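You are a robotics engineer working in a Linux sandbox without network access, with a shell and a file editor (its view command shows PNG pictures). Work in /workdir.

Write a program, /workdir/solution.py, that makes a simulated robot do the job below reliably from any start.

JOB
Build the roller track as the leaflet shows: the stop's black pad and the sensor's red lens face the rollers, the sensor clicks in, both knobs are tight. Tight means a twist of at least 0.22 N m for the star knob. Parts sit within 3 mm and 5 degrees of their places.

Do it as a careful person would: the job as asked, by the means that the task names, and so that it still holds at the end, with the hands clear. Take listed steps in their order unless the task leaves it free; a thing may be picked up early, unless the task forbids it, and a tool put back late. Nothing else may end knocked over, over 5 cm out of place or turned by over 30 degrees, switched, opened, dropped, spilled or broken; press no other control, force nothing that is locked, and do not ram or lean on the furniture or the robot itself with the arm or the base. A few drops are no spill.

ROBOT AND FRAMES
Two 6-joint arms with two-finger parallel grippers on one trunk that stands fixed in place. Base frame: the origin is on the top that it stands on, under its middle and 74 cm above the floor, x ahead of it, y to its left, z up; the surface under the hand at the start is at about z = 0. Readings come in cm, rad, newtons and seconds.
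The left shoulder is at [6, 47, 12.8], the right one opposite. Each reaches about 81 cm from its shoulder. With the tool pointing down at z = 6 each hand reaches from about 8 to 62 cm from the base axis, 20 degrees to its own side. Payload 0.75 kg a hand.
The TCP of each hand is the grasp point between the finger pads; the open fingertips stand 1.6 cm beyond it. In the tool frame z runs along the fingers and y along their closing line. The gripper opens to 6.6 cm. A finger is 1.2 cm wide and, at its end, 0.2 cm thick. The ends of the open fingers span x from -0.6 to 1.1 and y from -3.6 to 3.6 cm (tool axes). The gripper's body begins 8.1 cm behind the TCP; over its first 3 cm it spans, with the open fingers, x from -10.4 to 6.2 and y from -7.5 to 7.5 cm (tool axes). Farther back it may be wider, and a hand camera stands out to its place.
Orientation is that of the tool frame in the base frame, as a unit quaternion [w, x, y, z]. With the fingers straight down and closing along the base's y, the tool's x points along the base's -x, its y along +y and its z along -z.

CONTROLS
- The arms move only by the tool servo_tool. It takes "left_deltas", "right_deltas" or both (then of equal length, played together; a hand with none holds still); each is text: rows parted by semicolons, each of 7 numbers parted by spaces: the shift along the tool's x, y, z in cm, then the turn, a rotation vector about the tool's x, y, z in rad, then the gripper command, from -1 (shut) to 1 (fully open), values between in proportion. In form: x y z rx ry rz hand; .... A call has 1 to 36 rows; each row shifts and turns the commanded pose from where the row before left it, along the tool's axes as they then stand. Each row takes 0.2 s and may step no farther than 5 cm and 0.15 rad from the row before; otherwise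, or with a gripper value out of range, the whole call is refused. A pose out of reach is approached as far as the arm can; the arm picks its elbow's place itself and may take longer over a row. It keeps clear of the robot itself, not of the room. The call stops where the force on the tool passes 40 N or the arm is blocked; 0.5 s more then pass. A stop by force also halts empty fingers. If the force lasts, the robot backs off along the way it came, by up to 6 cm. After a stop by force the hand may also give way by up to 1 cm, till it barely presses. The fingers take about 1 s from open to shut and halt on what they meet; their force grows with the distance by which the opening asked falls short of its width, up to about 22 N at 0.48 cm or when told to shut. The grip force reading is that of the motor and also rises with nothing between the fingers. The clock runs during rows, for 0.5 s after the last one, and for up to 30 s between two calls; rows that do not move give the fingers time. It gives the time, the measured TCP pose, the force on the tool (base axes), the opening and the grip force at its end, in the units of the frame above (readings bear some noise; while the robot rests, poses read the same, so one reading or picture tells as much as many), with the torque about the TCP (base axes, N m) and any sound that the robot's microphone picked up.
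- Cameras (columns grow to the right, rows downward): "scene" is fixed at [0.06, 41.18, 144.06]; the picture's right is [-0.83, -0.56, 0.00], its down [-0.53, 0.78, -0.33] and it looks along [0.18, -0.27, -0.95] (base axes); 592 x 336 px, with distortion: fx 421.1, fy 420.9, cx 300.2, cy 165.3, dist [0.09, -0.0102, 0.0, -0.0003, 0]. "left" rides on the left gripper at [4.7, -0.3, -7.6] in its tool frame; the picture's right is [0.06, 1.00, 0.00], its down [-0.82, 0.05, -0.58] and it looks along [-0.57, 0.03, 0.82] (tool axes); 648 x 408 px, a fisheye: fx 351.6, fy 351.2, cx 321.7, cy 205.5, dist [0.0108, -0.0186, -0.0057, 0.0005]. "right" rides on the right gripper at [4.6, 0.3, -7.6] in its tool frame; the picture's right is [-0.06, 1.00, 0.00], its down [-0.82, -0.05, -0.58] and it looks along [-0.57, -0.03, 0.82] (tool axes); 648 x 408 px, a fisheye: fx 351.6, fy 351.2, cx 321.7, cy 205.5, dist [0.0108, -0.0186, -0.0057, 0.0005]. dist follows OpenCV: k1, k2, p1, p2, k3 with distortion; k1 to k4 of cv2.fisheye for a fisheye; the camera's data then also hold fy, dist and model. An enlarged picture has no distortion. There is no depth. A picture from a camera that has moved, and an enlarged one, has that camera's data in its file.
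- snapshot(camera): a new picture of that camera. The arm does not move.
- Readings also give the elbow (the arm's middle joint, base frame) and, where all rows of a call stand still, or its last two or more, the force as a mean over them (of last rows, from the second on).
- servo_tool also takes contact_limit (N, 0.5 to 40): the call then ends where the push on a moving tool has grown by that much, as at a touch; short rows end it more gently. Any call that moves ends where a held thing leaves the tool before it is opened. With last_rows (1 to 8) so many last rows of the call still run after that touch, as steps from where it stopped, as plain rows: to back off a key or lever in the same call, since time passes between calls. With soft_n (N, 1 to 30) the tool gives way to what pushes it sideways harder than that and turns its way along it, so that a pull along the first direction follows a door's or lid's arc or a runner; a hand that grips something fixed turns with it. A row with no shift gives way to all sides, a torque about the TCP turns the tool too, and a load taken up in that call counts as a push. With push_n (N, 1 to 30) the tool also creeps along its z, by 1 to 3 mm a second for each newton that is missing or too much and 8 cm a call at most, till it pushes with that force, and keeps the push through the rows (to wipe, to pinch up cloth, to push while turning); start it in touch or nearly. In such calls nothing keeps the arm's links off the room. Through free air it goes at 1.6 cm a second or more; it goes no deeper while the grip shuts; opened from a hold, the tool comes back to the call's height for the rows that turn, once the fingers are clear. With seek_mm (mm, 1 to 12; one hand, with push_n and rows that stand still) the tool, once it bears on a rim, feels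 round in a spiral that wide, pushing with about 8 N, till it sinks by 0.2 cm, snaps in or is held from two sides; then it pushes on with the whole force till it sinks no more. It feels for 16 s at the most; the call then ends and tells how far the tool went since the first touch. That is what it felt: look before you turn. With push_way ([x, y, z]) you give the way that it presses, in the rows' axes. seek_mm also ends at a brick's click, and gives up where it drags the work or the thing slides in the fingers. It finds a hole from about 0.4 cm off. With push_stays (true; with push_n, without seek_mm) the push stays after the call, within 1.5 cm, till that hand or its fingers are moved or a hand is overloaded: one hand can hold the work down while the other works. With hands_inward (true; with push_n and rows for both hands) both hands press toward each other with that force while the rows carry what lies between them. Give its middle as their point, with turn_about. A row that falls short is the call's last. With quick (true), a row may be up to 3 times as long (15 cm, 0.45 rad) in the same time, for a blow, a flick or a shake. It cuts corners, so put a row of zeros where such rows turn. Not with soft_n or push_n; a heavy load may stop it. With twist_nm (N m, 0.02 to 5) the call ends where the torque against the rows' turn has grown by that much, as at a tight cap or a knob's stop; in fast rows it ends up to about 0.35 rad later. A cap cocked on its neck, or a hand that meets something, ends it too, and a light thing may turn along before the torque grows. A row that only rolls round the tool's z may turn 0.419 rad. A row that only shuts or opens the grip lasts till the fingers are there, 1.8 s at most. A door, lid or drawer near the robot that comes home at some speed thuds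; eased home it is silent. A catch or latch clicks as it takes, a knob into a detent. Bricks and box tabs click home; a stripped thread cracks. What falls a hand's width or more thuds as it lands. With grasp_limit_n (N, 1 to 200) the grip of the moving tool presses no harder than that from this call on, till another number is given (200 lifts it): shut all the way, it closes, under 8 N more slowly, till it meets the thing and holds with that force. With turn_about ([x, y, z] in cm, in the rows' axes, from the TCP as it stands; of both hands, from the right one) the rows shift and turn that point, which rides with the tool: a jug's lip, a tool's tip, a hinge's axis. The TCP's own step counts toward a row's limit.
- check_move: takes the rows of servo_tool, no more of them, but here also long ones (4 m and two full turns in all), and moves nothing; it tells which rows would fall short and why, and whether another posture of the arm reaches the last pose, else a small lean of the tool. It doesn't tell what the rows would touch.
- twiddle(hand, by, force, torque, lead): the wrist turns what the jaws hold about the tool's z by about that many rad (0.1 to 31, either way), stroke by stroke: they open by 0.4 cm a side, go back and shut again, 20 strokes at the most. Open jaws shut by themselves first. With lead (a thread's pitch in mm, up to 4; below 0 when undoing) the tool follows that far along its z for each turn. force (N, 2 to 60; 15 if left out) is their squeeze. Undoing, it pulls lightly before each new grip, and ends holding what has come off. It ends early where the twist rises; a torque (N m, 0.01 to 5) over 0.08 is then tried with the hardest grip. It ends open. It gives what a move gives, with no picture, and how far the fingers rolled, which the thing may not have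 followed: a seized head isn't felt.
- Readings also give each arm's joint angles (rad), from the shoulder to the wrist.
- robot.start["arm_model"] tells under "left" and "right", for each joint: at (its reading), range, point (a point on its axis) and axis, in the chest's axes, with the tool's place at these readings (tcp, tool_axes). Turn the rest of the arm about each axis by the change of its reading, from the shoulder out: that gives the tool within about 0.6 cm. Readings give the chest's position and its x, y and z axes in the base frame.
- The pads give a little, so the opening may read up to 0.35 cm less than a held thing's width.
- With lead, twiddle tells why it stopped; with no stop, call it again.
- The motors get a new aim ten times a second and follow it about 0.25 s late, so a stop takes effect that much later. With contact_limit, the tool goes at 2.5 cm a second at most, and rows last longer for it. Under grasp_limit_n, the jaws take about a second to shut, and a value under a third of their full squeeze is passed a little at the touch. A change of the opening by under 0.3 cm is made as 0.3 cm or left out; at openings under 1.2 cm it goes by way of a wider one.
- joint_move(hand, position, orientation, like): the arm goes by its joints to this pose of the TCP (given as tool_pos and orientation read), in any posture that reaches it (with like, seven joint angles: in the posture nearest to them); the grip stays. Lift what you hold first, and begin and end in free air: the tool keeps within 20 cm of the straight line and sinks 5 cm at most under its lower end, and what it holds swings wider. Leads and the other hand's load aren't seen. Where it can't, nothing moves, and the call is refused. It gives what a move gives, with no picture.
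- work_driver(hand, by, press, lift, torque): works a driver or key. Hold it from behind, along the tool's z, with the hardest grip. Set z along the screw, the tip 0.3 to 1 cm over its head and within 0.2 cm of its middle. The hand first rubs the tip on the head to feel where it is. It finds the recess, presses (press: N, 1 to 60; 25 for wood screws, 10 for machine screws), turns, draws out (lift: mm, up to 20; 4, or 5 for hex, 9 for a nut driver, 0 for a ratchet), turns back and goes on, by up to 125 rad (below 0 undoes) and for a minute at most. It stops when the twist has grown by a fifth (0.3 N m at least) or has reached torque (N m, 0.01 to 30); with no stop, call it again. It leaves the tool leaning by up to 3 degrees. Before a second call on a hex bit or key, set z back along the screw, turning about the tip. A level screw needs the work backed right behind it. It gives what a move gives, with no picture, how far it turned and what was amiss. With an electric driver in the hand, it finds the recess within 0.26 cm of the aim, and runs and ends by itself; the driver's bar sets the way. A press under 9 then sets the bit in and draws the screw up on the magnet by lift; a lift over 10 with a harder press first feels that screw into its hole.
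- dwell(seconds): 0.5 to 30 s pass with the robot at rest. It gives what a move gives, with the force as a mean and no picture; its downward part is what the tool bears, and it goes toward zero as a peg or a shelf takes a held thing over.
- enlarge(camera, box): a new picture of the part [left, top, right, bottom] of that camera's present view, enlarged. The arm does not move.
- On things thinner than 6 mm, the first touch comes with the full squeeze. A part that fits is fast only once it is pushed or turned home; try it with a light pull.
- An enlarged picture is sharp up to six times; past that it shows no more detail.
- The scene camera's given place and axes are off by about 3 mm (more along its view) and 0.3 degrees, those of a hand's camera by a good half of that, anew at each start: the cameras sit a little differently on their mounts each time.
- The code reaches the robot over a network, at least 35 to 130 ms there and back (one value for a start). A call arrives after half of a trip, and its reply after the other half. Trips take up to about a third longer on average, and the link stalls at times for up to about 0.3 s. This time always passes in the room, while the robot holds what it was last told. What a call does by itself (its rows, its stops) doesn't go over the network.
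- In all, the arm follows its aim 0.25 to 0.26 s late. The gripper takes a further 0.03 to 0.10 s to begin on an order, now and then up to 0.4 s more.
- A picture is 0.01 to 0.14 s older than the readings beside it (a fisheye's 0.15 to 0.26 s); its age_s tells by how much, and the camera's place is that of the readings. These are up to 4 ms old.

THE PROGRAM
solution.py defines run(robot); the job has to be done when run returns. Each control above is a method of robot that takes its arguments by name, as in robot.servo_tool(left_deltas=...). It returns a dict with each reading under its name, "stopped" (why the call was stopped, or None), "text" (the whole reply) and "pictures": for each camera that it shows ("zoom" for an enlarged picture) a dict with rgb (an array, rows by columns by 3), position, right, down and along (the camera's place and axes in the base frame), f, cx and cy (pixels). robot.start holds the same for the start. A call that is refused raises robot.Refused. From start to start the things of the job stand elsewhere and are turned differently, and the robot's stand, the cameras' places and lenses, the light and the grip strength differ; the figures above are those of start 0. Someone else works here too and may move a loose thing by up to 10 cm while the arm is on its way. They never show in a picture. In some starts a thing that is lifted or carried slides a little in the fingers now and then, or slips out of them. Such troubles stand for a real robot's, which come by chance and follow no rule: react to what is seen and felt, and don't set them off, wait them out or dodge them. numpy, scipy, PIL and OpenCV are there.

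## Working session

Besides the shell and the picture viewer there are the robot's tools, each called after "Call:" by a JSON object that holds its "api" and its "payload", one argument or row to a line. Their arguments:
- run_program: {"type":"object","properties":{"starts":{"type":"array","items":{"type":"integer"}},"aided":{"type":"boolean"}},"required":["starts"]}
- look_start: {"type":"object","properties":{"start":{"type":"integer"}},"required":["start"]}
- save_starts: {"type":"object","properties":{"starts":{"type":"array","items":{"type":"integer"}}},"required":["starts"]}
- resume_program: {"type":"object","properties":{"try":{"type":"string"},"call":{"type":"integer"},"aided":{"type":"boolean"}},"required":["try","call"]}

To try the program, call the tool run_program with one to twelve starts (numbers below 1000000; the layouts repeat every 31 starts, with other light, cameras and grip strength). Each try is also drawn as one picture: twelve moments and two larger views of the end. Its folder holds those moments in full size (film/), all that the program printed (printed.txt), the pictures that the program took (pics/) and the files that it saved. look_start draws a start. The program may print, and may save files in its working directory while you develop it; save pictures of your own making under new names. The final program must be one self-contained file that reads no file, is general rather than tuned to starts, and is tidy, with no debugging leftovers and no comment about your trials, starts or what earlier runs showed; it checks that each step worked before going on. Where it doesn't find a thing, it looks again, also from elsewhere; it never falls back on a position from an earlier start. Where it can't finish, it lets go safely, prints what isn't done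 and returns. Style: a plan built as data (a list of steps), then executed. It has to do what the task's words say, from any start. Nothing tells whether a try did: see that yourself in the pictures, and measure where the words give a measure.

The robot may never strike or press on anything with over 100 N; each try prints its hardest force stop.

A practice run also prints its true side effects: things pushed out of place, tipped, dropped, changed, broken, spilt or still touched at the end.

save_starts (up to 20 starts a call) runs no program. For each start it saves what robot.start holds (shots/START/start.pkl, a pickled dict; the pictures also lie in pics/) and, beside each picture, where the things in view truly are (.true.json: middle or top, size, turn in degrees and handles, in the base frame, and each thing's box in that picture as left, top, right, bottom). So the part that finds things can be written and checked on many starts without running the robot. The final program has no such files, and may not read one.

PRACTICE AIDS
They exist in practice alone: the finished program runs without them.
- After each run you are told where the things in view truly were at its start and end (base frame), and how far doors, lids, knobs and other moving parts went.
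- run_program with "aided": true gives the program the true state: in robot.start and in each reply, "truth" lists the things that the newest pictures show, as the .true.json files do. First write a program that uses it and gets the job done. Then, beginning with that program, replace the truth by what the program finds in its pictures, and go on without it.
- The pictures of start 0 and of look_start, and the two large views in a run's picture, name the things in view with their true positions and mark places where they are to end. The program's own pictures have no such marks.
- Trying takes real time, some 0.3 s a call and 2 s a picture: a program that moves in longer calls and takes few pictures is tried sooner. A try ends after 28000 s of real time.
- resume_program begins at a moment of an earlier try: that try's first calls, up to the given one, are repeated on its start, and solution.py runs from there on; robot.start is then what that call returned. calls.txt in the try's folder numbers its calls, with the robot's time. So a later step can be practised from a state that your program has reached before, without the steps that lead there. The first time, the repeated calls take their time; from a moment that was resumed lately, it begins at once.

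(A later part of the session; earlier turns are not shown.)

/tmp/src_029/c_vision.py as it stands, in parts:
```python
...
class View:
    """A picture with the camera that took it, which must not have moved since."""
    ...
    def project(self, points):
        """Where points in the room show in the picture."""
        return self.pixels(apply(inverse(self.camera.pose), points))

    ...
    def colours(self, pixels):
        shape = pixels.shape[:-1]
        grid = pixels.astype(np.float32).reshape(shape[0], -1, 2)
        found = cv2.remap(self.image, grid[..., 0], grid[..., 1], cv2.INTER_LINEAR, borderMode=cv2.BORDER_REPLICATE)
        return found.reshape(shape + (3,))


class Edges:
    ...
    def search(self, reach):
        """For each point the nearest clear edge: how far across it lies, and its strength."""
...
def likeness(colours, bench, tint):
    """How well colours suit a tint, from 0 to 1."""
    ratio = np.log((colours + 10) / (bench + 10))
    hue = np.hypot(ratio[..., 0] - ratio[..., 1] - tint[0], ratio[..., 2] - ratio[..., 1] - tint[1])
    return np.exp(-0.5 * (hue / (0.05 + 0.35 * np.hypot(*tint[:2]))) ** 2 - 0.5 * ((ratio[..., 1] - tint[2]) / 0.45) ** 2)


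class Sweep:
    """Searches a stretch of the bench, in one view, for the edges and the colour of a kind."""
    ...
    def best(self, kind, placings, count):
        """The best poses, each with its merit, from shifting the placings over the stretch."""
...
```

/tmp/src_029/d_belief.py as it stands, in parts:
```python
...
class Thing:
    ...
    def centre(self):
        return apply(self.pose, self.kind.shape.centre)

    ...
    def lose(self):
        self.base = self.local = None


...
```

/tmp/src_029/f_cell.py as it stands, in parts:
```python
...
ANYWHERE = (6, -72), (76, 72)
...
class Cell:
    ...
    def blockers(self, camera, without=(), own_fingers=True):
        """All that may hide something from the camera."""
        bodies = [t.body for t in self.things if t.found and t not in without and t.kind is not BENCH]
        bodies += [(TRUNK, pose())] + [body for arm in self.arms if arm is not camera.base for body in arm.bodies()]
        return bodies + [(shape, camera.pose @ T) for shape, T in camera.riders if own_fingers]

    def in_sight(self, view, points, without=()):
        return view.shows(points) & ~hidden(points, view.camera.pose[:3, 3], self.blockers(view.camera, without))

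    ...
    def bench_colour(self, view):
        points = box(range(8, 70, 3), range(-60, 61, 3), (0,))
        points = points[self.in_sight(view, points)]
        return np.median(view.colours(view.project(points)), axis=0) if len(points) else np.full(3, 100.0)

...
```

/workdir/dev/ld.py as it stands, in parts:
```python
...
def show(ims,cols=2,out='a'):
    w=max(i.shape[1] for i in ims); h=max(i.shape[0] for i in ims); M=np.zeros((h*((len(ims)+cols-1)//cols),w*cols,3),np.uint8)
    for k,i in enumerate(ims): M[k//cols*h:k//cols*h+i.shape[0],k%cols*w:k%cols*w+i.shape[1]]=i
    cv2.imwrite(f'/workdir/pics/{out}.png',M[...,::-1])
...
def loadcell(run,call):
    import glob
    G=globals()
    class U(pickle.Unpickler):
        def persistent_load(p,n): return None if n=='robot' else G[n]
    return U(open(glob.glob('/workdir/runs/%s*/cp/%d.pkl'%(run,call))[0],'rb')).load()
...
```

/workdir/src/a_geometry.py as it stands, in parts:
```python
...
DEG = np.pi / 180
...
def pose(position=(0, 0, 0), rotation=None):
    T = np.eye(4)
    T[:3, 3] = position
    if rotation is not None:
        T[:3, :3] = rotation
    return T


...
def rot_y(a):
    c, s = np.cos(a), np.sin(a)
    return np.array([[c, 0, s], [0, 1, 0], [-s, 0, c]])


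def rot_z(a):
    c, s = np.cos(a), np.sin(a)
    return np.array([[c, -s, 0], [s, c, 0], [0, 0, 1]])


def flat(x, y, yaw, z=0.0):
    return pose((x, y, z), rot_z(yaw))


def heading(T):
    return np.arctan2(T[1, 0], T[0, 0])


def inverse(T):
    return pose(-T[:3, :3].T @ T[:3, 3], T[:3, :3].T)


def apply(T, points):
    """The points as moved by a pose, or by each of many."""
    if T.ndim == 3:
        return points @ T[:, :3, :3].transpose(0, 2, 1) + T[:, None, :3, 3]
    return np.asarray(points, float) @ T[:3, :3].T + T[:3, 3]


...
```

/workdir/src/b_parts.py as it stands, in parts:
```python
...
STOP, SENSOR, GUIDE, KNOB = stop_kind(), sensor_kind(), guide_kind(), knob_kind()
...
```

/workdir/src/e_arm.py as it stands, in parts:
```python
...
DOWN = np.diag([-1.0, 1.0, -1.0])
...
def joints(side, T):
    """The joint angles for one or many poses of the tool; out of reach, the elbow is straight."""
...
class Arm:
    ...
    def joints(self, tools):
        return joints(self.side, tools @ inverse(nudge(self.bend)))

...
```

```bash
cd /workdir; cat > dev/t_find.py <<'E'
exec(open('/workdir/dev/ld.py').read())
import io,re
DEV.f=io.StringIO()
def cases():
    for d in sorted(glob.glob('/workdir/runs/02[6-9]*')+glob.glob('/workdir/runs/03*')):
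        cps=sorted(int(os.path.basename(f)[:-4]) for f in glob.glob(d+'/cp/*.pkl'))
        if len(cps)<2 or cps[0]!=0: continue
        pics=sorted(glob.glob(d+'/pics/*.png')); names=[os.path.basename(p) for p in pics]
        k=[i for i,n in enumerate(names) if 'right' in n and not n.startswith('000')][3]
        p=[q for q in pics[k:] if 'scene' in q][0]
        try: c=loadcell(os.path.basename(d),cps[1])
        except Exception as e: print(d,e); continue
        for a in c.arms:
            place=pose((33,45*a.side,22),rot_z(-a.side*92*DEG)@rot_y(-10*DEG)@DOWN); a.read=a.joints(place)-a.offsets
        J=json.load(open(p[:-3]+'json')); J['rgb']=cv2.imread(p)[...,::-1]
        yield os.path.basename(d),c,View(J,c.scene)
if __name__=='__main__':
  K=globals()[sys.argv[1]]
  for name,c,v in cases():
    ts=[t for t in c.things if t.kind is K and t.found]; true=[t.pose for t in ts]
    for t in ts: t.lose()
    B=c.blockers(c.scene); out=[]
    pl=[flat(0,0,y*DEG)@K.rests[0] for y in K.yaws]
    res=Sweep(v,*ANYWHERE,B).best(K,pl,4)
    for T in true:
        vis=c.in_sight(v,apply(T,K.skin)).mean()
        m=[(i,round(float(m),2)) for i,(m,P) in enumerate(res) if np.linalg.norm((P-T)[:2,3])<3]
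        core=apply(T,K.core); col=v.colours(v.project(core)); b=c.bench_colour(v); r=np.median(np.log((col+10)/(b+10)),axis=0)
        out.append('%s h%4.0f vis%.1f %s like %.2f tint %s'%(T[:2,3].round(),np.degrees(heading(T)),vis,m,likeness(col,b,K.tint).mean(),np.array([r[0]-r[1],r[2]-r[1],r[1]])))
    print(name,b.round(),' | '.join(out))
E
python3 dev/t_find.py STOP > /tmp/o1 2>&1 & python3 dev/t_find.py KNOB > /tmp/o2 2>&1; wait; cat /tmp/o1 /tmp/o2
```

```text
026_start1 [ 92. 123. 120.] [ 40. -47.] h-171 vis0.6 [(0, 0.58)] like 0.55 tint [ 1.11 -0.1  -1.08]
026_start13 [ 78. 114. 118.] [ 41. -54.] h-121 vis0.3 [(0, 0.38)] like 0.83 tint [ 0.95 -0.06 -0.59]
026_start15 [ 88. 123. 126.] [ 30. -56.] h -19 vis1.0 [(0, 0.65)] like 0.29 tint [ 1.13 -0.09 -1.4 ]
026_start3 [ 76. 109. 110.] [ 35. -47.] h -83 vis1.0 [(0, 0.59)] like 0.46 tint [ 1.01 -0.07 -1.19]
026_start6 [ 88. 129. 129.] [ 28. -37.] h -92 vis1.0 [(0, 0.61)] like 0.24 tint [ 1.09 -0.12 -1.4 ]
026_start7 [ 79. 106. 107.] [ 38. -57.] h -67 vis0.0 [] like 0.36 tint [ 0.34 -0.03 -0.58]
026_start8 [ 79. 113. 113.] [ 42. -48.] h -68 vis0.4 [(0, 0.38)] like 0.55 tint [ 0.75 -0.06 -0.66]
026_start9 [ 97. 136. 136.] [ 28. -45.] h-124 vis1.0 [(0, 0.65)] like 0.69 tint [ 1.13 -0.11 -0.92]
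028_start31 [ 83. 114. 114.] [ 35. -47.] h -99 vis1.0 [(0, 0.65)] like 0.46 tint [ 1.07 -0.1  -1.22]
028_start33 [ 92. 131. 138.] [ 39. -41.] h  92 vis1.0 [(0, 0.72)] like 0.47 tint [ 1.33 -0.1  -1.12]
028_start35 [ 79. 110. 107.] [ 30. -55.] h  78 vis1.0 [(0, 0.64)] like 0.36 tint [ 1.39 -0.16 -1.17]
028_start37 [ 81. 111. 112.] [ 27. -35.] h -92 vis1.0 [(0, 0.69)] like 0.88 tint [ 1.04 -0.09 -0.69]
029_start32 [ 87. 118. 118.] [ 41. -47.] h-171 vis0.5 [(0, 0.54)] like 0.62 tint [ 0.93 -0.07 -0.69]
029_start34 [ 80. 122. 128.] [ 35. -47.] h -83 vis1.0 [(0, 0.64)] like 0.33 tint [ 1.05 -0.1  -1.34]
029_start36 [ 82. 115. 114.] [ 29. -57.] h  78 vis0.0 [] like 0.19 tint [ 0.3  -0.04 -0.36]
029_start38 [ 83. 117. 118.] [ 38. -57.] h -67 vis0.9 [(0, 0.45)] like 0.15 tint [ 0.72 -0.06 -1.59]
029_start39 [ 86. 124. 129.] [ 41. -48.] h -68 vis0.4 [] like 0.37 tint [ 0.83 -0.06 -0.76]
029_start41 [ 87. 121. 128.] [ 46. -40.] h 169 vis0.8 [(0, 0.74)] like 0.82 tint [ 1.14 -0.08 -0.77]
029_start42 [ 73. 100. 105.] [ 39. -61.] h 105 vis0.0 [] like 0.25 tint [ 0.28 -0.04 -0.53]
029_start43 [ 77. 114. 115.] [ 31. -51.] h -74 vis1.0 [(0, 0.62)] like 0.27 tint [ 1.01 -0.09 -1.48]
029_start45 [ 74. 115. 121.] [ 28. -43.] h  58 vis1.0 [(0, 0.69)] like 0.69 tint [ 1.31 -0.14 -0.87]
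029_start62 [ 92. 128. 136.] [ 35. -47.] h -99 vis0.0 [] like 0.19 tint [ 0.33 -0.04 -0.45]
029_start64 [ 94. 135. 139.] [ 39. -42.] h  92 vis1.0 [(0, 0.67)] like 0.37 tint [ 1.4  -0.16 -1.14]
029_start66 [ 77. 112. 112.] [ 31. -55.] h  79 vis0.5 [(2, 0.38)] like 0.48 tint [ 1.13 -0.08 -0.98]
030_start63 [103. 142. 142.] [ 40. -45.] h-171 vis0.5 [(0, 0.46)] like 0.53 tint [ 0.67 -0.08 -0.51]
030_start65 [ 64. 102. 115.] [ 35. -47.] h -83 vis1.0 [(0, 0.63)] like 0.57 tint [ 1.09 -0.12 -1.04]
030_start67 [ 82. 114. 120.] [ 29. -58.] h  78 vis0.7 [(0, 0.52), (2, 0.42)] like 0.36 tint [ 1.3  -0.13 -1.18]
030_start68 [ 72. 101. 101.] [ 27. -35.] h -92 vis1.0 [(0, 0.62)] like 0.21 tint [ 0.83 -0.11 -1.48]
030_start69 [105. 137. 134.] [ 38. -57.] h -67 vis0.2 [] like 0.20 tint [ 0.3  -0.03 -0.99]
030_start70 [103. 146. 145.] [ 41. -48.] h 112 vis1.0 [(0, 0.62)] like 0.14 tint [ 1.21 -0.14 -1.56]
030_start71 [ 76. 102. 105.] [ 28. -45.] h-125 vis0.9 [(0, 0.5)] like 0.86 tint [ 1.15 -0.11 -0.63]
030_start72 [ 82. 115. 117.] [ 46. -40.] h 169 vis0.9 [(0, 0.78)] like 0.83 tint [ 1.14 -0.1  -0.78]
031_start93 [119. 158. 158.] [ 35. -47.] h -99 vis1.0 [(0, 0.63)] like 0.25 tint [ 1.1  -0.09 -1.46]
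031_start94 [ 80. 113. 117.] [ 41. -47.] h-171 vis0.5 [(0, 0.52)] like 0.56 tint [ 0.88 -0.07 -0.82]
031_start95 [113. 162. 167.] [ 37. -43.] h  92 vis1.0 [(0, 0.76)] like 0.42 tint [ 1.35 -0.15 -1.09]
031_start97 [ 97. 135. 135.] [ 30. -55.] h  78 vis0.6 [(0, 0.56)] like 0.37 tint [ 1.24 -0.12 -1.16]
026_start1 [ 91. 123. 120.] [54. 34.] h  34 vis1.0 [(0, 0.78)] like 0.83 tint [ 0.25 -0.01 -0.58] | [53. 25.] h  42 vis1.0 [(1, 0.76)] like 0.77 tint [ 0.25 -0.   -0.45]
026_start13 [ 78. 114. 118.] [28. 47.] h  23 vis1.0 [(1, 0.74)] like 0.79 tint [ 0.26 -0.01 -0.62] | [43. 47.] h  -0 vis1.0 [(0, 0.74)] like 0.78 tint [ 0.25 -0.02 -0.66]
026_start15 [ 88. 123. 127.] [41. 38.] h  -1 vis1.0 [(0, 0.69)] like 0.77 tint [ 0.24 -0.02 -0.43] | [20. 41.] h  46 vis1.0 [(1, 0.61)] like 0.65 tint [ 0.26 -0.02 -0.29]
026_start3 [ 76. 109. 110.] [64. 37.] h  32 vis1.0 [(0, 0.74)] like 0.69 tint [ 0.29 -0.   -0.87] | [38. 52.] h  40 vis0.8 [(1, 0.65)] like 0.79 tint [ 0.31 -0.02 -0.72]
026_start6 [ 87. 130. 130.] [43. 50.] h  50 vis1.0 [(0, 0.76), (3, 0.38)] like 0.74 tint [ 0.31 -0.02 -0.45] | [60. 40.] h  17 vis1.0 [(1, 0.74)] like 0.68 tint [ 0.25 -0.   -0.83]
026_start7 [ 79. 106. 107.] [42. 43.] h  46 vis1.0 [(0, 0.76)] like 0.80 tint [ 0.26 -0.   -0.63] | [35. 38.] h  17 vis1.0 [(1, 0.74)] like 0.82 tint [ 0.26 -0.02 -0.57]
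026_start8 [ 79. 113. 113.] [20. 46.] h  12 vis1.0 [(0, 0.71)] like 0.79 tint [ 0.27 -0.02 -0.49] | [42. 51.] h  29 vis0.0 [] like 0.51 tint [ 0.31 -0.03 -0.16]
026_start9 [ 97. 137. 137.] [35. 50.] h  17 vis0.3 [] like 0.76 tint [ 0.25 -0.02 -0.75] | [45. 48.] h  56 vis0.0 [] like 0.76 tint [ 0.31 -0.04 -0.53]
028_start31 [ 83. 114. 115.] [34. 46.] h  52 vis1.0 [(0, 0.71)] like 0.81 tint [ 0.28 -0.01 -0.8 ] | [30. 53.] h  41 vis0.5 [(1, 0.49)] like 0.85 tint [ 0.28 -0.03 -0.7 ]
028_start33 [ 91. 132. 141.] [60. 31.] h   0 vis1.0 [(0, 0.75)] like 0.78 tint [ 0.2  -0.   -0.75] | [34. 48.] h  57 vis0.0 [] like 0.77 tint [ 0.27 -0.03 -0.68]
028_start35 [ 78. 112. 108.] [39. 42.] h  61 vis0.0 [] like 0.77 tint [ 0.3  -0.03 -0.8 ] | [49. 43.] h  66 vis0.0 [] like 0.75 tint [ 0.26 -0.03 -0.75]
028_start37 [ 81. 112. 112.] [59. 41.] h  16 vis1.0 [(0, 0.73)] like 0.84 tint [ 0.21 -0.02 -0.67] | [42. 51.] h  50 vis0.0 [] like 0.47 tint [ 0.25 -0.04 -1.35]
029_start32 [ 87. 118. 118.] [54. 34.] h  34 vis1.0 [(0, 0.78)] like 0.84 tint [ 0.24 -0.   -0.58] | [53. 25.] h  42 vis1.0 [(1, 0.78)] like 0.81 tint [ 0.27 -0.01 -0.51]
029_start34 [ 80. 122. 129.] [64. 38.] h  33 vis1.0 [(0, 0.75)] like 0.76 tint [ 0.27 -0.   -0.83] | [38. 52.] h  40 vis0.0 [] like 0.69 tint [ 0.32 -0.03 -0.36]
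029_start36 [ 81. 114. 114.] [36. 36.] h   2 vis1.0 [(0, 0.75)] like 0.84 tint [ 0.27 -0.01 -0.58] | [17. 34.] h  29 vis1.0 [(1, 0.68)] like 0.74 tint [ 0.27 -0.02 -0.4 ]
029_start38 [ 83. 117. 119.] [35. 38.] h  17 vis1.0 [(0, 0.74)] like 0.85 tint [ 0.28 -0.01 -0.53] | [42. 43.] h  47 vis0.3 [(3, 0.34)] like 0.86 tint [ 0.28 -0.02 -0.56]
029_start39 [ 86. 124. 129.] [42. 51.] h  29 vis1.0 [(0, 0.75)] like 0.78 tint [ 0.26 -0.02 -0.67] | [20. 46.] h  12 vis1.0 [(1, 0.7)] like 0.76 tint [ 0.29 -0.03 -0.44]
029_start41 [ 87. 121. 128.] [52. 46.] h  44 vis1.0 [(0, 0.77)] like 0.81 tint [ 0.28 -0.01 -0.65] | [26. 54.] h  53 vis1.0 [(1, 0.71)] like 0.71 tint [ 0.25 -0.02 -0.88]
029_start42 [ 72. 100. 104.] [32. 46.] h  -0 vis1.0 [(0, 0.7)] like 0.83 tint [ 0.24 -0.01 -0.69] | [27. 38.] h  27 vis1.0 [(1, 0.7)] like 0.80 tint [ 0.24 -0.01 -0.51]
029_start43 [ 77. 114. 115.] [44. 35.] h  25 vis1.0 [(0, 0.73)] like 0.81 tint [ 0.26 -0.01 -0.51] | [25. 41.] h  58 vis1.0 [(1, 0.64)] like 0.72 tint [ 0.28 -0.02 -0.37]
029_start45 [ 73. 115. 121.] [25. 54.] h  46 vis1.0 [(0, 0.75)] like 0.75 tint [ 0.32 -0.01 -0.55] | [39. 48.] h   5 vis1.0 [(1, 0.74)] like 0.71 tint [ 0.29 -0.02 -0.51]
029_start62 [ 92. 128. 136.] [30. 53.] h  41 vis1.0 [(0, 0.74)] like 0.71 tint [ 0.24 -0.01 -0.78] | [34. 47.] h  51 vis1.0 [(1, 0.73)] like 0.72 tint [ 0.25 -0.   -0.8 ]
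029_start64 [ 93. 137. 140.] [35. 47.] h  57 vis1.0 [(0, 0.78)] like 0.82 tint [ 0.3  -0.02 -0.61] | [60. 31.] h  60 vis0.0 [] like 0.36 tint [ 0.32 -0.03 -1.21]
029_start66 [ 77. 112. 112.] [38. 42.] h  61 vis1.0 [(0, 0.75)] like 0.81 tint [ 0.26 -0.01 -0.66] | [48. 43.] h  67 vis1.0 [(1, 0.74)] like 0.79 tint [ 0.27 -0.01 -0.71]
030_start63 [103. 142. 142.] [54. 34.] h  34 vis1.0 [(0, 0.78)] like 0.81 tint [ 0.27 -0.02 -0.57] | [53. 25.] h  42 vis1.0 [(1, 0.77)] like 0.79 tint [ 0.26 -0.03 -0.46]
030_start65 [ 64. 103. 116.] [64. 38.] h  33 vis1.0 [(0, 0.74)] like 0.73 tint [ 0.26  0.   -0.83] | [38. 52.] h  40 vis0.0 [] like 0.54 tint [ 0.29 -0.02 -0.21]
030_start67 [ 82. 114. 120.] [36. 36.] h  61 vis1.0 [(0, 0.7)] like 0.82 tint [ 0.28 -0.02 -0.5 ] | [17. 34.] h  29 vis1.0 [(1, 0.64)] like 0.67 tint [ 0.29 -0.02 -0.3 ]
030_start68 [ 72. 102. 102.] [42. 51.] h  50 vis0.4 [(2, 0.4)] like 0.69 tint [ 0.31 -0.03 -0.36] | [59. 41.] h  16 vis0.0 [] like 0.88 tint [ 0.29 -0.04 -0.59]
030_start69 [105. 137. 134.] [42. 43.] h  46 vis1.0 [(0, 0.79)] like 0.83 tint [ 0.26 -0.02 -0.56] | [35. 38.] h  17 vis1.0 [(1, 0.75)] like 0.86 tint [ 0.26 -0.02 -0.55]
030_start70 [104. 147. 146.] [43. 51.] h  28 vis1.0 [(0, 0.71)] like 0.77 tint [ 0.29 -0.01 -0.4 ] | [39. 53.] h  69 vis1.0 [] like 0.77 tint [ 0.29 -0.01 -0.4 ]
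030_start71 [ 76. 102. 105.] [35. 50.] h  17 vis1.0 [(0, 0.66)] like 0.83 tint [ 0.28 -0.03 -0.73] | [44. 48.] h  56 vis0.8 [(1, 0.6)] like 0.82 tint [ 0.29 -0.02 -0.59]
030_start72 [ 82. 116. 118.] [52. 46.] h  44 vis1.0 [(0, 0.78)] like 0.83 tint [ 0.24 -0.01 -0.69] | [26. 54.] h  52 vis1.0 [(1, 0.69)] like 0.72 tint [ 0.27 -0.01 -0.9 ]
031_start93 [119. 159. 160.] [33. 46.] h  -8 vis0.5 [(0, 0.5)] like 0.85 tint [ 0.25 -0.   -0.8 ] | [30. 53.] h  41 vis0.0 [] like 0.59 tint [ 0.27 -0.02 -1.1 ]
031_start94 [ 80. 114. 117.] [54. 34.] h  34 vis1.0 [(0, 0.69)] like 0.72 tint [ 0.27 -0.03 -0.38] | [53. 25.] h  42 vis1.0 [(1, 0.66)] like 0.63 tint [ 0.27 -0.03 -0.26]
031_start95 [110. 163. 168.] [34. 46.] h  56 vis1.0 [(0, 0.78)] like 0.75 tint [ 0.3  -0.02 -0.78] | [60. 31.] h  60 vis1.0 [(1, 0.51)] like 0.09 tint [-0.03  0.   -0.17]
031_start97 [ 96. 135. 135.] [49. 43.] h   7 vis1.0 [(0, 0.75)] like 0.85 tint [ 0.24 -0.02 -0.62] | [38. 42.] h  61 vis1.0 [(1, 0.74)] like 0.83 tint [ 0.26 -0.02 -0.59]
```

```bash
cd /workdir; cat > /tmp/t1.py <<'E'
src=open('/workdir/dev/t_find.py').read().split("if __name__")[0]
exec(src.replace("glob.glob('/workdir/runs/02[6-9]*')+glob.glob('/workdir/runs/03*')","glob.glob('/workdir/runs/030_start70')"))
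for name,c,v in cases():
    K=KNOB; T=flat(20.6,45.8,0.2); core=apply(T,K.core); col=v.colours(v.project(core)); b=c.bench_colour(v); r=np.median(np.log((col+10)/(b+10)),axis=0)
    print(b,np.median(col,0),likeness(col,b,K.tint).mean(),r[0]-r[1],r[2]-r[1],r[1],c.in_sight(v,apply(T,K.skin)).mean())
ims=[cv2.imread(f'/workdir/runs/030_start70/pics/{n}.png')[...,::-1] for n in ('057_left','095_left')]
s=cv2.imread('/workdir/runs/030_start70/pics/046_scene.png')[200:300,170:330,::-1]
show(ims+[cv2.resize(s,None,fx=4,fy=4,interpolation=cv2.INTER_CUBIC)])
E
python3 /tmp/t1.py
```

```text
[104.22 147.45 145.91] [ 99.04 102.82  99.62] 0.7068490045228852 0.28692067 -0.018934071 -0.3333444 0.5581395348837209
```

View /workdir/pics/a.png

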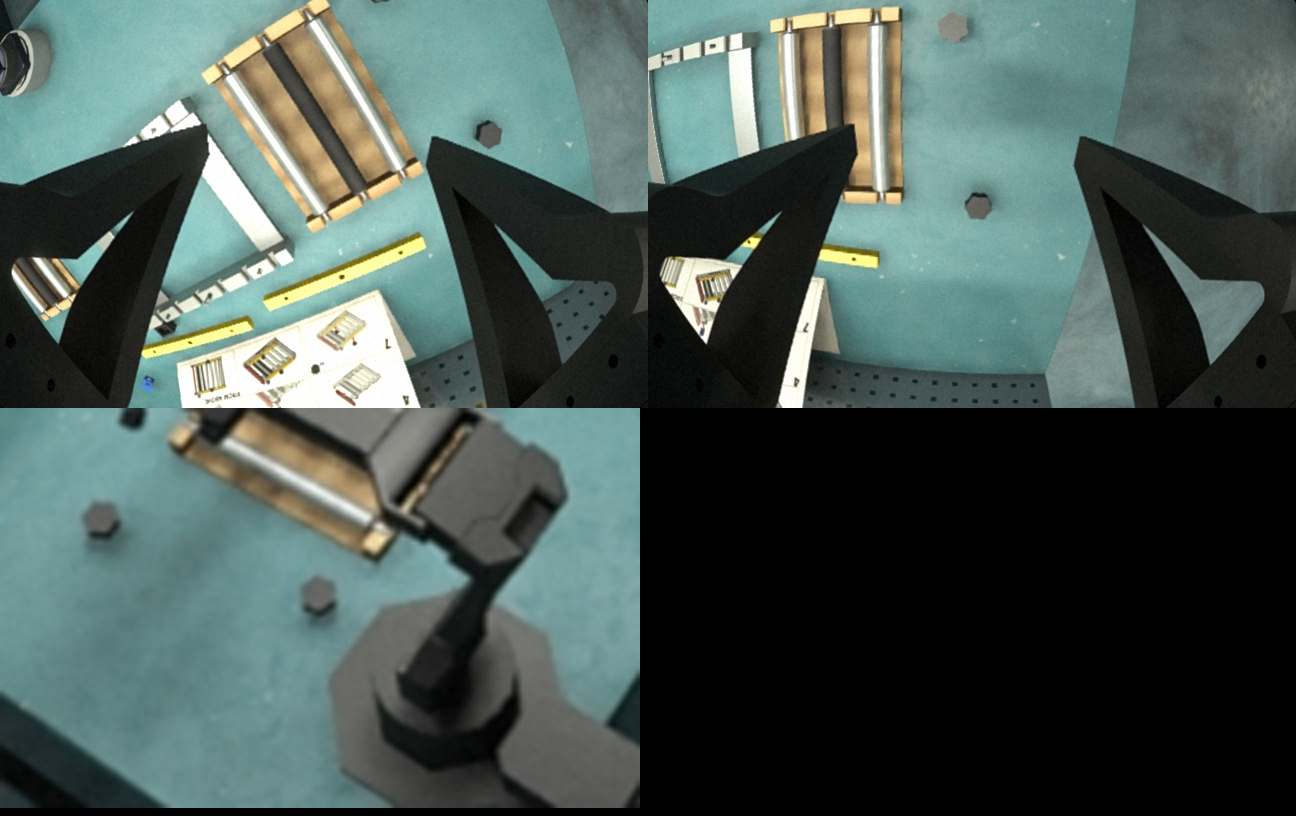

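```bash
cd /workdir; cp -r src /tmp/src_031; cat > dev/t_find2.py <<'E'
exec(open('/workdir/dev/ld.py').read())
import io,re
DEV.f=io.StringIO()
def nom(p,r,d,a): return pose(p,Rotation.from_matrix(np.array([r,d,a]).T).as_matrix())
NOM={'left':nom([4.7,-.3,-7.6],[.06,1,0],[-.82,.05,-.58],[-.57,.03,.82]),'right':nom([4.6,.3,-7.6],[-.06,1,0],[-.82,-.05,-.58],[-.57,-.03,.82])}
def cases():
    for d in sorted(glob.glob('/workdir/runs/02[6-9]*')+glob.glob('/workdir/runs/03*')):
        cps=sorted(int(os.path.basename(f)[:-4]) for f in glob.glob(d+'/cp/*.pkl'))
        if len(cps)<2 or cps[0]!=0: continue
        L=open(d+'/dev.log').read(); npic=int(re.search(r'pics (\d+)',L)[1])
        pics=[p for p in sorted(glob.glob(d+'/pics/*.png')) if not os.path.basename(p).startswith('000')][:npic]
        last=[i for i,p in enumerate(pics) if 'scene' in p and sum('right' in q for q in pics[:i])>=4][0]
        for p in pics[last:]:
            n=os.path.basename(p)[4:-4]
            if n=='zoom': continue
            c=loadcell(os.path.basename(d),cps[1])
            J=json.load(open(p[:-3]+'json')); J['rgb']=cv2.imread(p)[...,::-1]; cam=c.scene
            for a in c.arms:
                place=pose((33,45*a.side,22),rot_z(-a.side*92*DEG)@rot_y(-10*DEG)@DOWN); a.read=a.joints(place)-a.offsets; a.gap=6.6
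                if a.name==n: a.read=joints(a.side,nom(J['position'],J['right'],J['down'],J['along'])@inverse(NOM[n])); cam=a.camera
            yield os.path.basename(d)+'/'+os.path.basename(p)[:-4],c,View(J,cam)
if __name__=='__main__':
  for KN in sys.argv[1:]:
   K=globals()[KN]; hits={0:[],1:[]}; false={0:[],1:[]}; t0=time.time()
   for name,c,v in cases():
    ts=[t for t in c.things if t.kind is K and t.found]; true=[t.pose for t in ts if t.centre[2]<3]
    for t in ts: t.lose()
    B=c.blockers(v.camera); out=[]; h=int(v.fisheye)
    pl=[flat(0,0,y*DEG)@K.rests[0] for y in K.yaws]
    res=Sweep(v,*ANYWHERE,B).best(K,pl,4)
    false[h]+=[m for m,P in res if min(np.linalg.norm((P-T)[:2,3]) for T in true)>(4 if K.shape.radius<5 else 12)]
    for T in true:
        vis=c.in_sight(v,apply(T,K.skin)).mean(); far=np.linalg.norm((v.camera.pose-T)[:3,3])
        if vis<.55 or h and far>60: continue
        m=max([m for m,P in res if np.linalg.norm((P-T)[:2,3])<3]+[0]); hits[h].append(m)
        core=apply(T,K.core); col=v.colours(v.project(core)); b=c.bench_colour(v); r=np.median(np.log((col+10)/(b+10)),axis=0)
        if m<.5 and os.environ.get('V'): print(name,T[:2,3].round(),'vis%.1f far %.0f m %.2f like %.2f'%(vis,far,m,likeness(col,b,K.tint).mean()),np.array([r[0]-r[1],r[2]-r[1],r[1]]))
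   for h in (0,1): print(KN,'hand' if h else 'scene',len(hits[h]),'mean %.2f'%np.mean(hits[h]),np.sort(hits[h])[:10],'false',np.sort(false[h])[::-1][:8],'>.38: %d of %d'%((np.array(false[h])>.38).sum(),len(false[h])))
E
export OMP_NUM_THREADS=1 OPENBLAS_NUM_THREADS=1; V=1 python3 dev/t_find2.py STOP SENSOR CRADLE > /tmp/o1 2>&1 & V=1 python3 dev/t_find2.py KNOB GUIDE > /tmp/o2 2>&1; wait; cat /tmp/o1 /tmp/o2
```

```text
026_start8/080_right [ 42. -48.] vis0.6 far 43 m 0.36 like 0.82 [ 1.09 -0.1  -0.77]
028_start33/079_right [ 39. -41.] vis0.6 far 41 m 0.42 like 0.74 [ 1.03 -0.07 -0.47]
028_start35/068_right [ 30. -55.] vis0.7 far 48 m 0.43 like 0.56 [ 1.28 -0.13 -0.97]
029_start34/070_right [ 35. -47.] vis0.8 far 45 m 0.45 like 0.81 [ 1.08 -0.1  -0.62]
029_start36/070_right [ 29. -57.] vis0.6 far 48 m 0.00 like 0.41 [ 1.22 -0.1  -1.08]
029_start38/048_scene [ 38. -57.] vis0.9 far 142 m 0.45 like 0.15 [ 0.72 -0.06 -1.59]
029_start39/068_right [ 41. -48.] vis0.6 far 48 m 0.42 like 0.28 [ 0.49 -0.04 -1.14]
029_start39/079_right [ 41. -48.] vis0.6 far 43 m 0.38 like 0.83 [ 1.1  -0.1  -0.75]
029_start42/103_right [ 39. -61.] vis0.6 far 46 m 0.44 like 0.26 [ 0.46 -0.03 -0.91]
030_start65/069_right [ 35. -47.] vis0.8 far 45 m 0.48 like 0.85 [ 1.12 -0.09 -0.54]
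030_start69/071_right [ 38. -57.] vis0.6 far 49 m 0.00 like 0.17 [ 0.54 -0.05 -1.33]
030_start70/065_right [ 41. -48.] vis0.6 far 48 m 0.40 like 0.22 [ 0.45 -0.08 -1.25]
030_start70/080_right [ 41. -48.] vis0.6 far 43 m 0.37 like 0.84 [ 1.07 -0.09 -0.66]
030_start70/113_scene [ 41. -48.] vis1.0 far 225 m 0.38 like 0.22 [ 0.84 -0.08 -1.2 ]
031_start97/072_right [ 30. -55.] vis0.6 far 47 m 0.42 like 0.40 [ 1.14 -0.12 -1.14]
STOP scene 26 mean 0.62 [0.38 0.45 0.5  0.52 0.56 0.58 0.59 0.61 0.62 0.62] false [0.48 0.47 0.44 0.43 0.43 0.42 0.42 0.42] >.38: 25 of 53
STOP hand 30 mean 0.51 [0.   0.   0.36 0.37 0.38 0.4  0.42 0.42 0.42 0.43] false [0.48 0.47 0.47 0.46 0.46 0.46 0.45 0.45] >.38: 71 of 400
026_start13/048_scene [ 66. -30.] vis1.0 far 162 m 0.00 like 0.63 [-0.08  0.49 -0.2 ]
026_start15/049_scene [ 48. -50.] vis1.0 far 145 m 0.00 like 0.89 [-0.15  0.45 -0.23]
026_start8/046_scene [ 62. -29.] vis1.0 far 168 m 0.33 like 0.93 [-0.17  0.49 -0.3 ]
026_start8/068_right [ 62. -29.] vis1.0 far 57 m 0.34 like 0.66 [-0.24  0.49 -0.49]
026_start8/080_right [ 62. -29.] vis1.0 far 49 m 0.31 like 0.86 [-0.19  0.48 -0.21]
026_start8/090_right [ 62. -29.] vis1.0 far 46 m 0.33 like 0.91 [-0.26  0.51 -0.19]
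026_start9/047_scene [ 52. -26.] vis1.0 far 130 m 0.32 like 0.64 [-0.13  0.44 -0.04]
026_start9/070_right [ 52. -26.] vis1.0 far 52 m 0.00 like 0.18 [0.08 0.22 0.14]
028_start31/049_scene [ 67. -24.] vis1.0 far 136 m 0.00 like 0.93 [-0.21  0.53 -0.35]
028_start35/049_scene [ 66. -35.] vis1.0 far 179 m 0.40 like 0.92 [-0.17  0.53 -0.36]
028_start35/068_right [ 66. -35.] vis1.0 far 60 m 0.34 like 0.76 [-0.17  0.51 -0.46]
029_start38/069_right [ 61. -36.] vis0.6 far 53 m 0.00 like 0.43 [ 0.01  0.22 -0.77]
029_start39/046_scene [ 62. -29.] vis1.0 far 131 m 0.00 like 0.93 [-0.16  0.51 -0.33]
029_start39/068_right [ 62. -29.] vis1.0 far 57 m 0.32 like 0.84 [-0.26  0.51 -0.31]
029_start39/079_right [ 62. -29.] vis1.0 far 49 m 0.29 like 0.90 [-0.21  0.5  -0.24]
029_start39/089_right [ 62. -29.] vis1.0 far 46 m 0.32 like 0.96 [-0.26  0.52 -0.2 ]
029_start41/047_scene [ 51. -21.] vis1.0 far 127 m 0.00 like 0.37 [-0.05  0.39  0.13]
029_start42/093_right [ 51. -38.] vis0.6 far 43 m 0.49 like 0.89 [-0.17  0.48 -0.1 ]
029_start45/047_scene [ 61. -24.] vis1.0 far 218 m 0.39 like 0.86 [-0.15  0.45 -0.37]
029_start45/069_right [ 61. -24.] vis1.0 far 57 m 0.32 like 0.93 [-0.25  0.52 -0.22]
029_start62/049_scene [ 67. -24.] vis1.0 far 118 m 0.33 like 0.84 [-0.18  0.47 -0.28]
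029_start66/049_scene [ 66. -35.] vis1.0 far 135 m 0.35 like 0.79 [-0.27  0.51 -0.39]
029_start66/081_right [ 66. -35.] vis1.0 far 51 m 0.30 like 0.71 [-0.26  0.51 -0.4 ]
029_start66/091_right [ 66. -35.] vis1.0 far 50 m 0.36 like 0.83 [-0.31  0.55 -0.26]
030_start70/046_scene [ 62. -29.] vis1.0 far 221 m 0.36 like 0.88 [-0.16  0.46 -0.3 ]
030_start70/065_right [ 62. -29.] vis1.0 far 57 m 0.33 like 0.77 [-0.23  0.47 -0.37]
030_start70/080_right [ 62. -29.] vis1.0 far 49 m 0.27 like 0.87 [-0.22  0.51 -0.28]
030_start70/090_right [ 62. -29.] vis1.0 far 46 m 0.31 like 0.92 [-0.25  0.53 -0.27]
030_start70/111_right [ 62. -29.] vis1.0 far 57 m 0.33 like 0.86 [-0.25  0.52 -0.26]
030_start70/113_scene [ 62. -29.] vis1.0 far 221 m 0.35 like 0.86 [-0.16  0.44 -0.26]
030_start70/117_scene [ 62. -29.] vis1.0 far 221 m 0.35 like 0.88 [-0.17  0.46 -0.3 ]
030_start71/047_scene [ 52. -26.] vis1.0 far 125 m 0.00 like 0.64 [-0.13  0.47 -0.02]
030_start72/046_scene [ 51. -21.] vis1.0 far 128 m 0.00 like 0.48 [-0.09  0.46  0.05]
030_start72/069_right [ 51. -21.] vis1.0 far 52 m 0.00 like 0.59 [-0.09  0.35 -0.06]
031_start93/049_scene [ 67. -24.] vis1.0 far 136 m 0.29 like 0.93 [-0.21  0.49 -0.34]
031_start95/066_right [ 45. -38.] vis0.9 far 45 m 0.00 like 0.06 [ 0.06  0.01 -0.11]
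031_start97/049_scene [ 66. -35.] vis1.0 far 135 m 0.35 like 0.93 [-0.2   0.46 -0.31]
031_start97/072_right [ 66. -35.] vis1.0 far 60 m 0.35 like 0.75 [-0.14  0.49 -0.45]
SENSOR scene 38 mean 0.47 [0.   0.   0.   0.   0.   0.   0.   0.29 0.32 0.33] false [0.73 0.72 0.71 0.68 0.62 0.37 0.34 0.33] >.38: 5 of 90
SENSOR hand 46 mean 0.50 [0.   0.   0.   0.   0.27 0.29 0.3  0.31 0.31 0.32] false [0.79 0.77 0.77 0.77 0.75 0.74 0.72 0.69] >.38: 21 of 376
026_start7/096_left [38. 25.] vis0.8 far 53 m 0.47 like 0.24 [ 0.25 -0.02 -1.18]
026_start8/100_right [ 24. -28.] vis0.7 far 49 m 0.49 like 0.37 [ 0.33 -0.11 -0.84]
029_start36/097_left [36. 22.] vis0.7 far 53 m 0.45 like 0.20 [ 0.21 -0.03 -1.25]
029_start38/095_left [38. 24.] vis0.6 far 53 m 0.43 like 0.15 [ 0.22 -0.03 -1.19]
029_start42/093_right [30. 21.] vis0.6 far 58 m 0.48 like 0.31 [ 0.36 -0.04 -0.82]
029_start42/098_left [30. 21.] vis0.6 far 54 m 0.40 like 0.15 [ 0.24 -0.02 -1.44]
029_start42/108_left [30. 21.] vis0.6 far 41 m 0.44 like 0.61 [ 0.49 -0.25 -0.25]
029_start66/096_left [23. 22.] vis0.6 far 52 m 0.47 like 0.38 [ 0.32 -0.13 -0.79]
030_start68/106_left [ 30. -19.] vis0.6 far 56 m 0.48 like 0.42 [ 0.29 -0.07 -0.69]
030_start68/112_right [ 30. -19.] vis0.6 far 41 m 0.47 like 0.55 [ 0.43 -0.21 -0.46]
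CRADLE scene 70 mean 0.70 [0.52 0.59 0.61 0.61 0.61 0.61 0.62 0.63 0.63 0.65] false [] >.38: 0 of 0
CRADLE hand 77 mean 0.62 [0.4  0.43 0.44 0.45 0.47 0.47 0.47 0.48 0.48 0.49] false [0.4  0.37 0.36 0.35 0.35 0.35 0.35 0.34] >.38: 1 of 61
026_start8/095_left [20. 46.] vis1.0 far 43 m 0.48 like 0.48 [ 0.33 -0.04 -0.17]
029_start36/077_left [36. 36.] vis0.6 far 41 m 0.39 like 0.53 [ 0.31 -0.02 -0.18]
030_start67/065_left [17. 34.] vis0.6 far 43 m 0.49 like 0.74 [ 0.31 -0.01 -0.35]
KNOB scene 57 mean 0.72 [0.51 0.6  0.61 0.64 0.64 0.65 0.66 0.66 0.68 0.69] false [0.54 0.48 0.46 0.46 0.46 0.46 0.45 0.45] >.38: 66 of 90
KNOB hand 85 mean 0.63 [0.39 0.48 0.49 0.5  0.51 0.52 0.52 0.53 0.53 0.53] false [0.62 0.62 0.56 0.56 0.52 0.5  0.49 0.49] >.38: 79 of 411
026_start15/065_left [57. 29.] vis0.6 far 52 m 0.47 like 0.31 [ 0.33 -0.58 -0.91]
026_start6/064_left [53. 33.] vis0.6 far 50 m 0.49 like 0.35 [ 0.32 -0.52  0.4 ]
028_start33/062_left [51. 29.] vis0.7 far 50 m 0.49 like 0.27 [ 0.34 -0.36  0.29]
029_start42/108_left [49. 34.] vis0.7 far 51 m 0.00 like 0.84 [ 0.37 -0.88  0.34]
029_start43/072_right [ 56. -19.] vis0.7 far 55 m 0.00 like 0.57 [ 0.33 -0.76  0.16]
030_start68/106_left [52.  0.] vis0.7 far 54 m 0.00 like 0.50 [ 0.33 -0.69  0.43]
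030_start68/112_right [52.  0.] vis0.7 far 54 m 0.00 like 0.54 [ 0.34 -0.58  0.4 ]
030_start70/111_right [53. -6.] vis0.6 far 53 m 0.00 like 0.15 [ 0.24 -0.36 -1.2 ]
030_start72/064_left [55. 28.] vis0.7 far 53 m 0.00 like 0.51 [ 0.36 -0.84  0.09]
031_start95/051_scene [51. 30.] vis0.6 far 172 m 0.43 like 0.35 [ 0.33 -0.53  0.35]
GUIDE scene 68 mean 0.82 [0.43 0.58 0.68 0.69 0.71 0.73 0.73 0.73 0.75 0.76] false [] >.38: 0 of 0
GUIDE hand 106 mean 0.67 [0.   0.   0.   0.   0.   0.   0.47 0.49 0.49 0.51] false [0.59 0.56 0.56 0.52 0.52 0.49 0.48 0.47] >.38: 24 of 81
```

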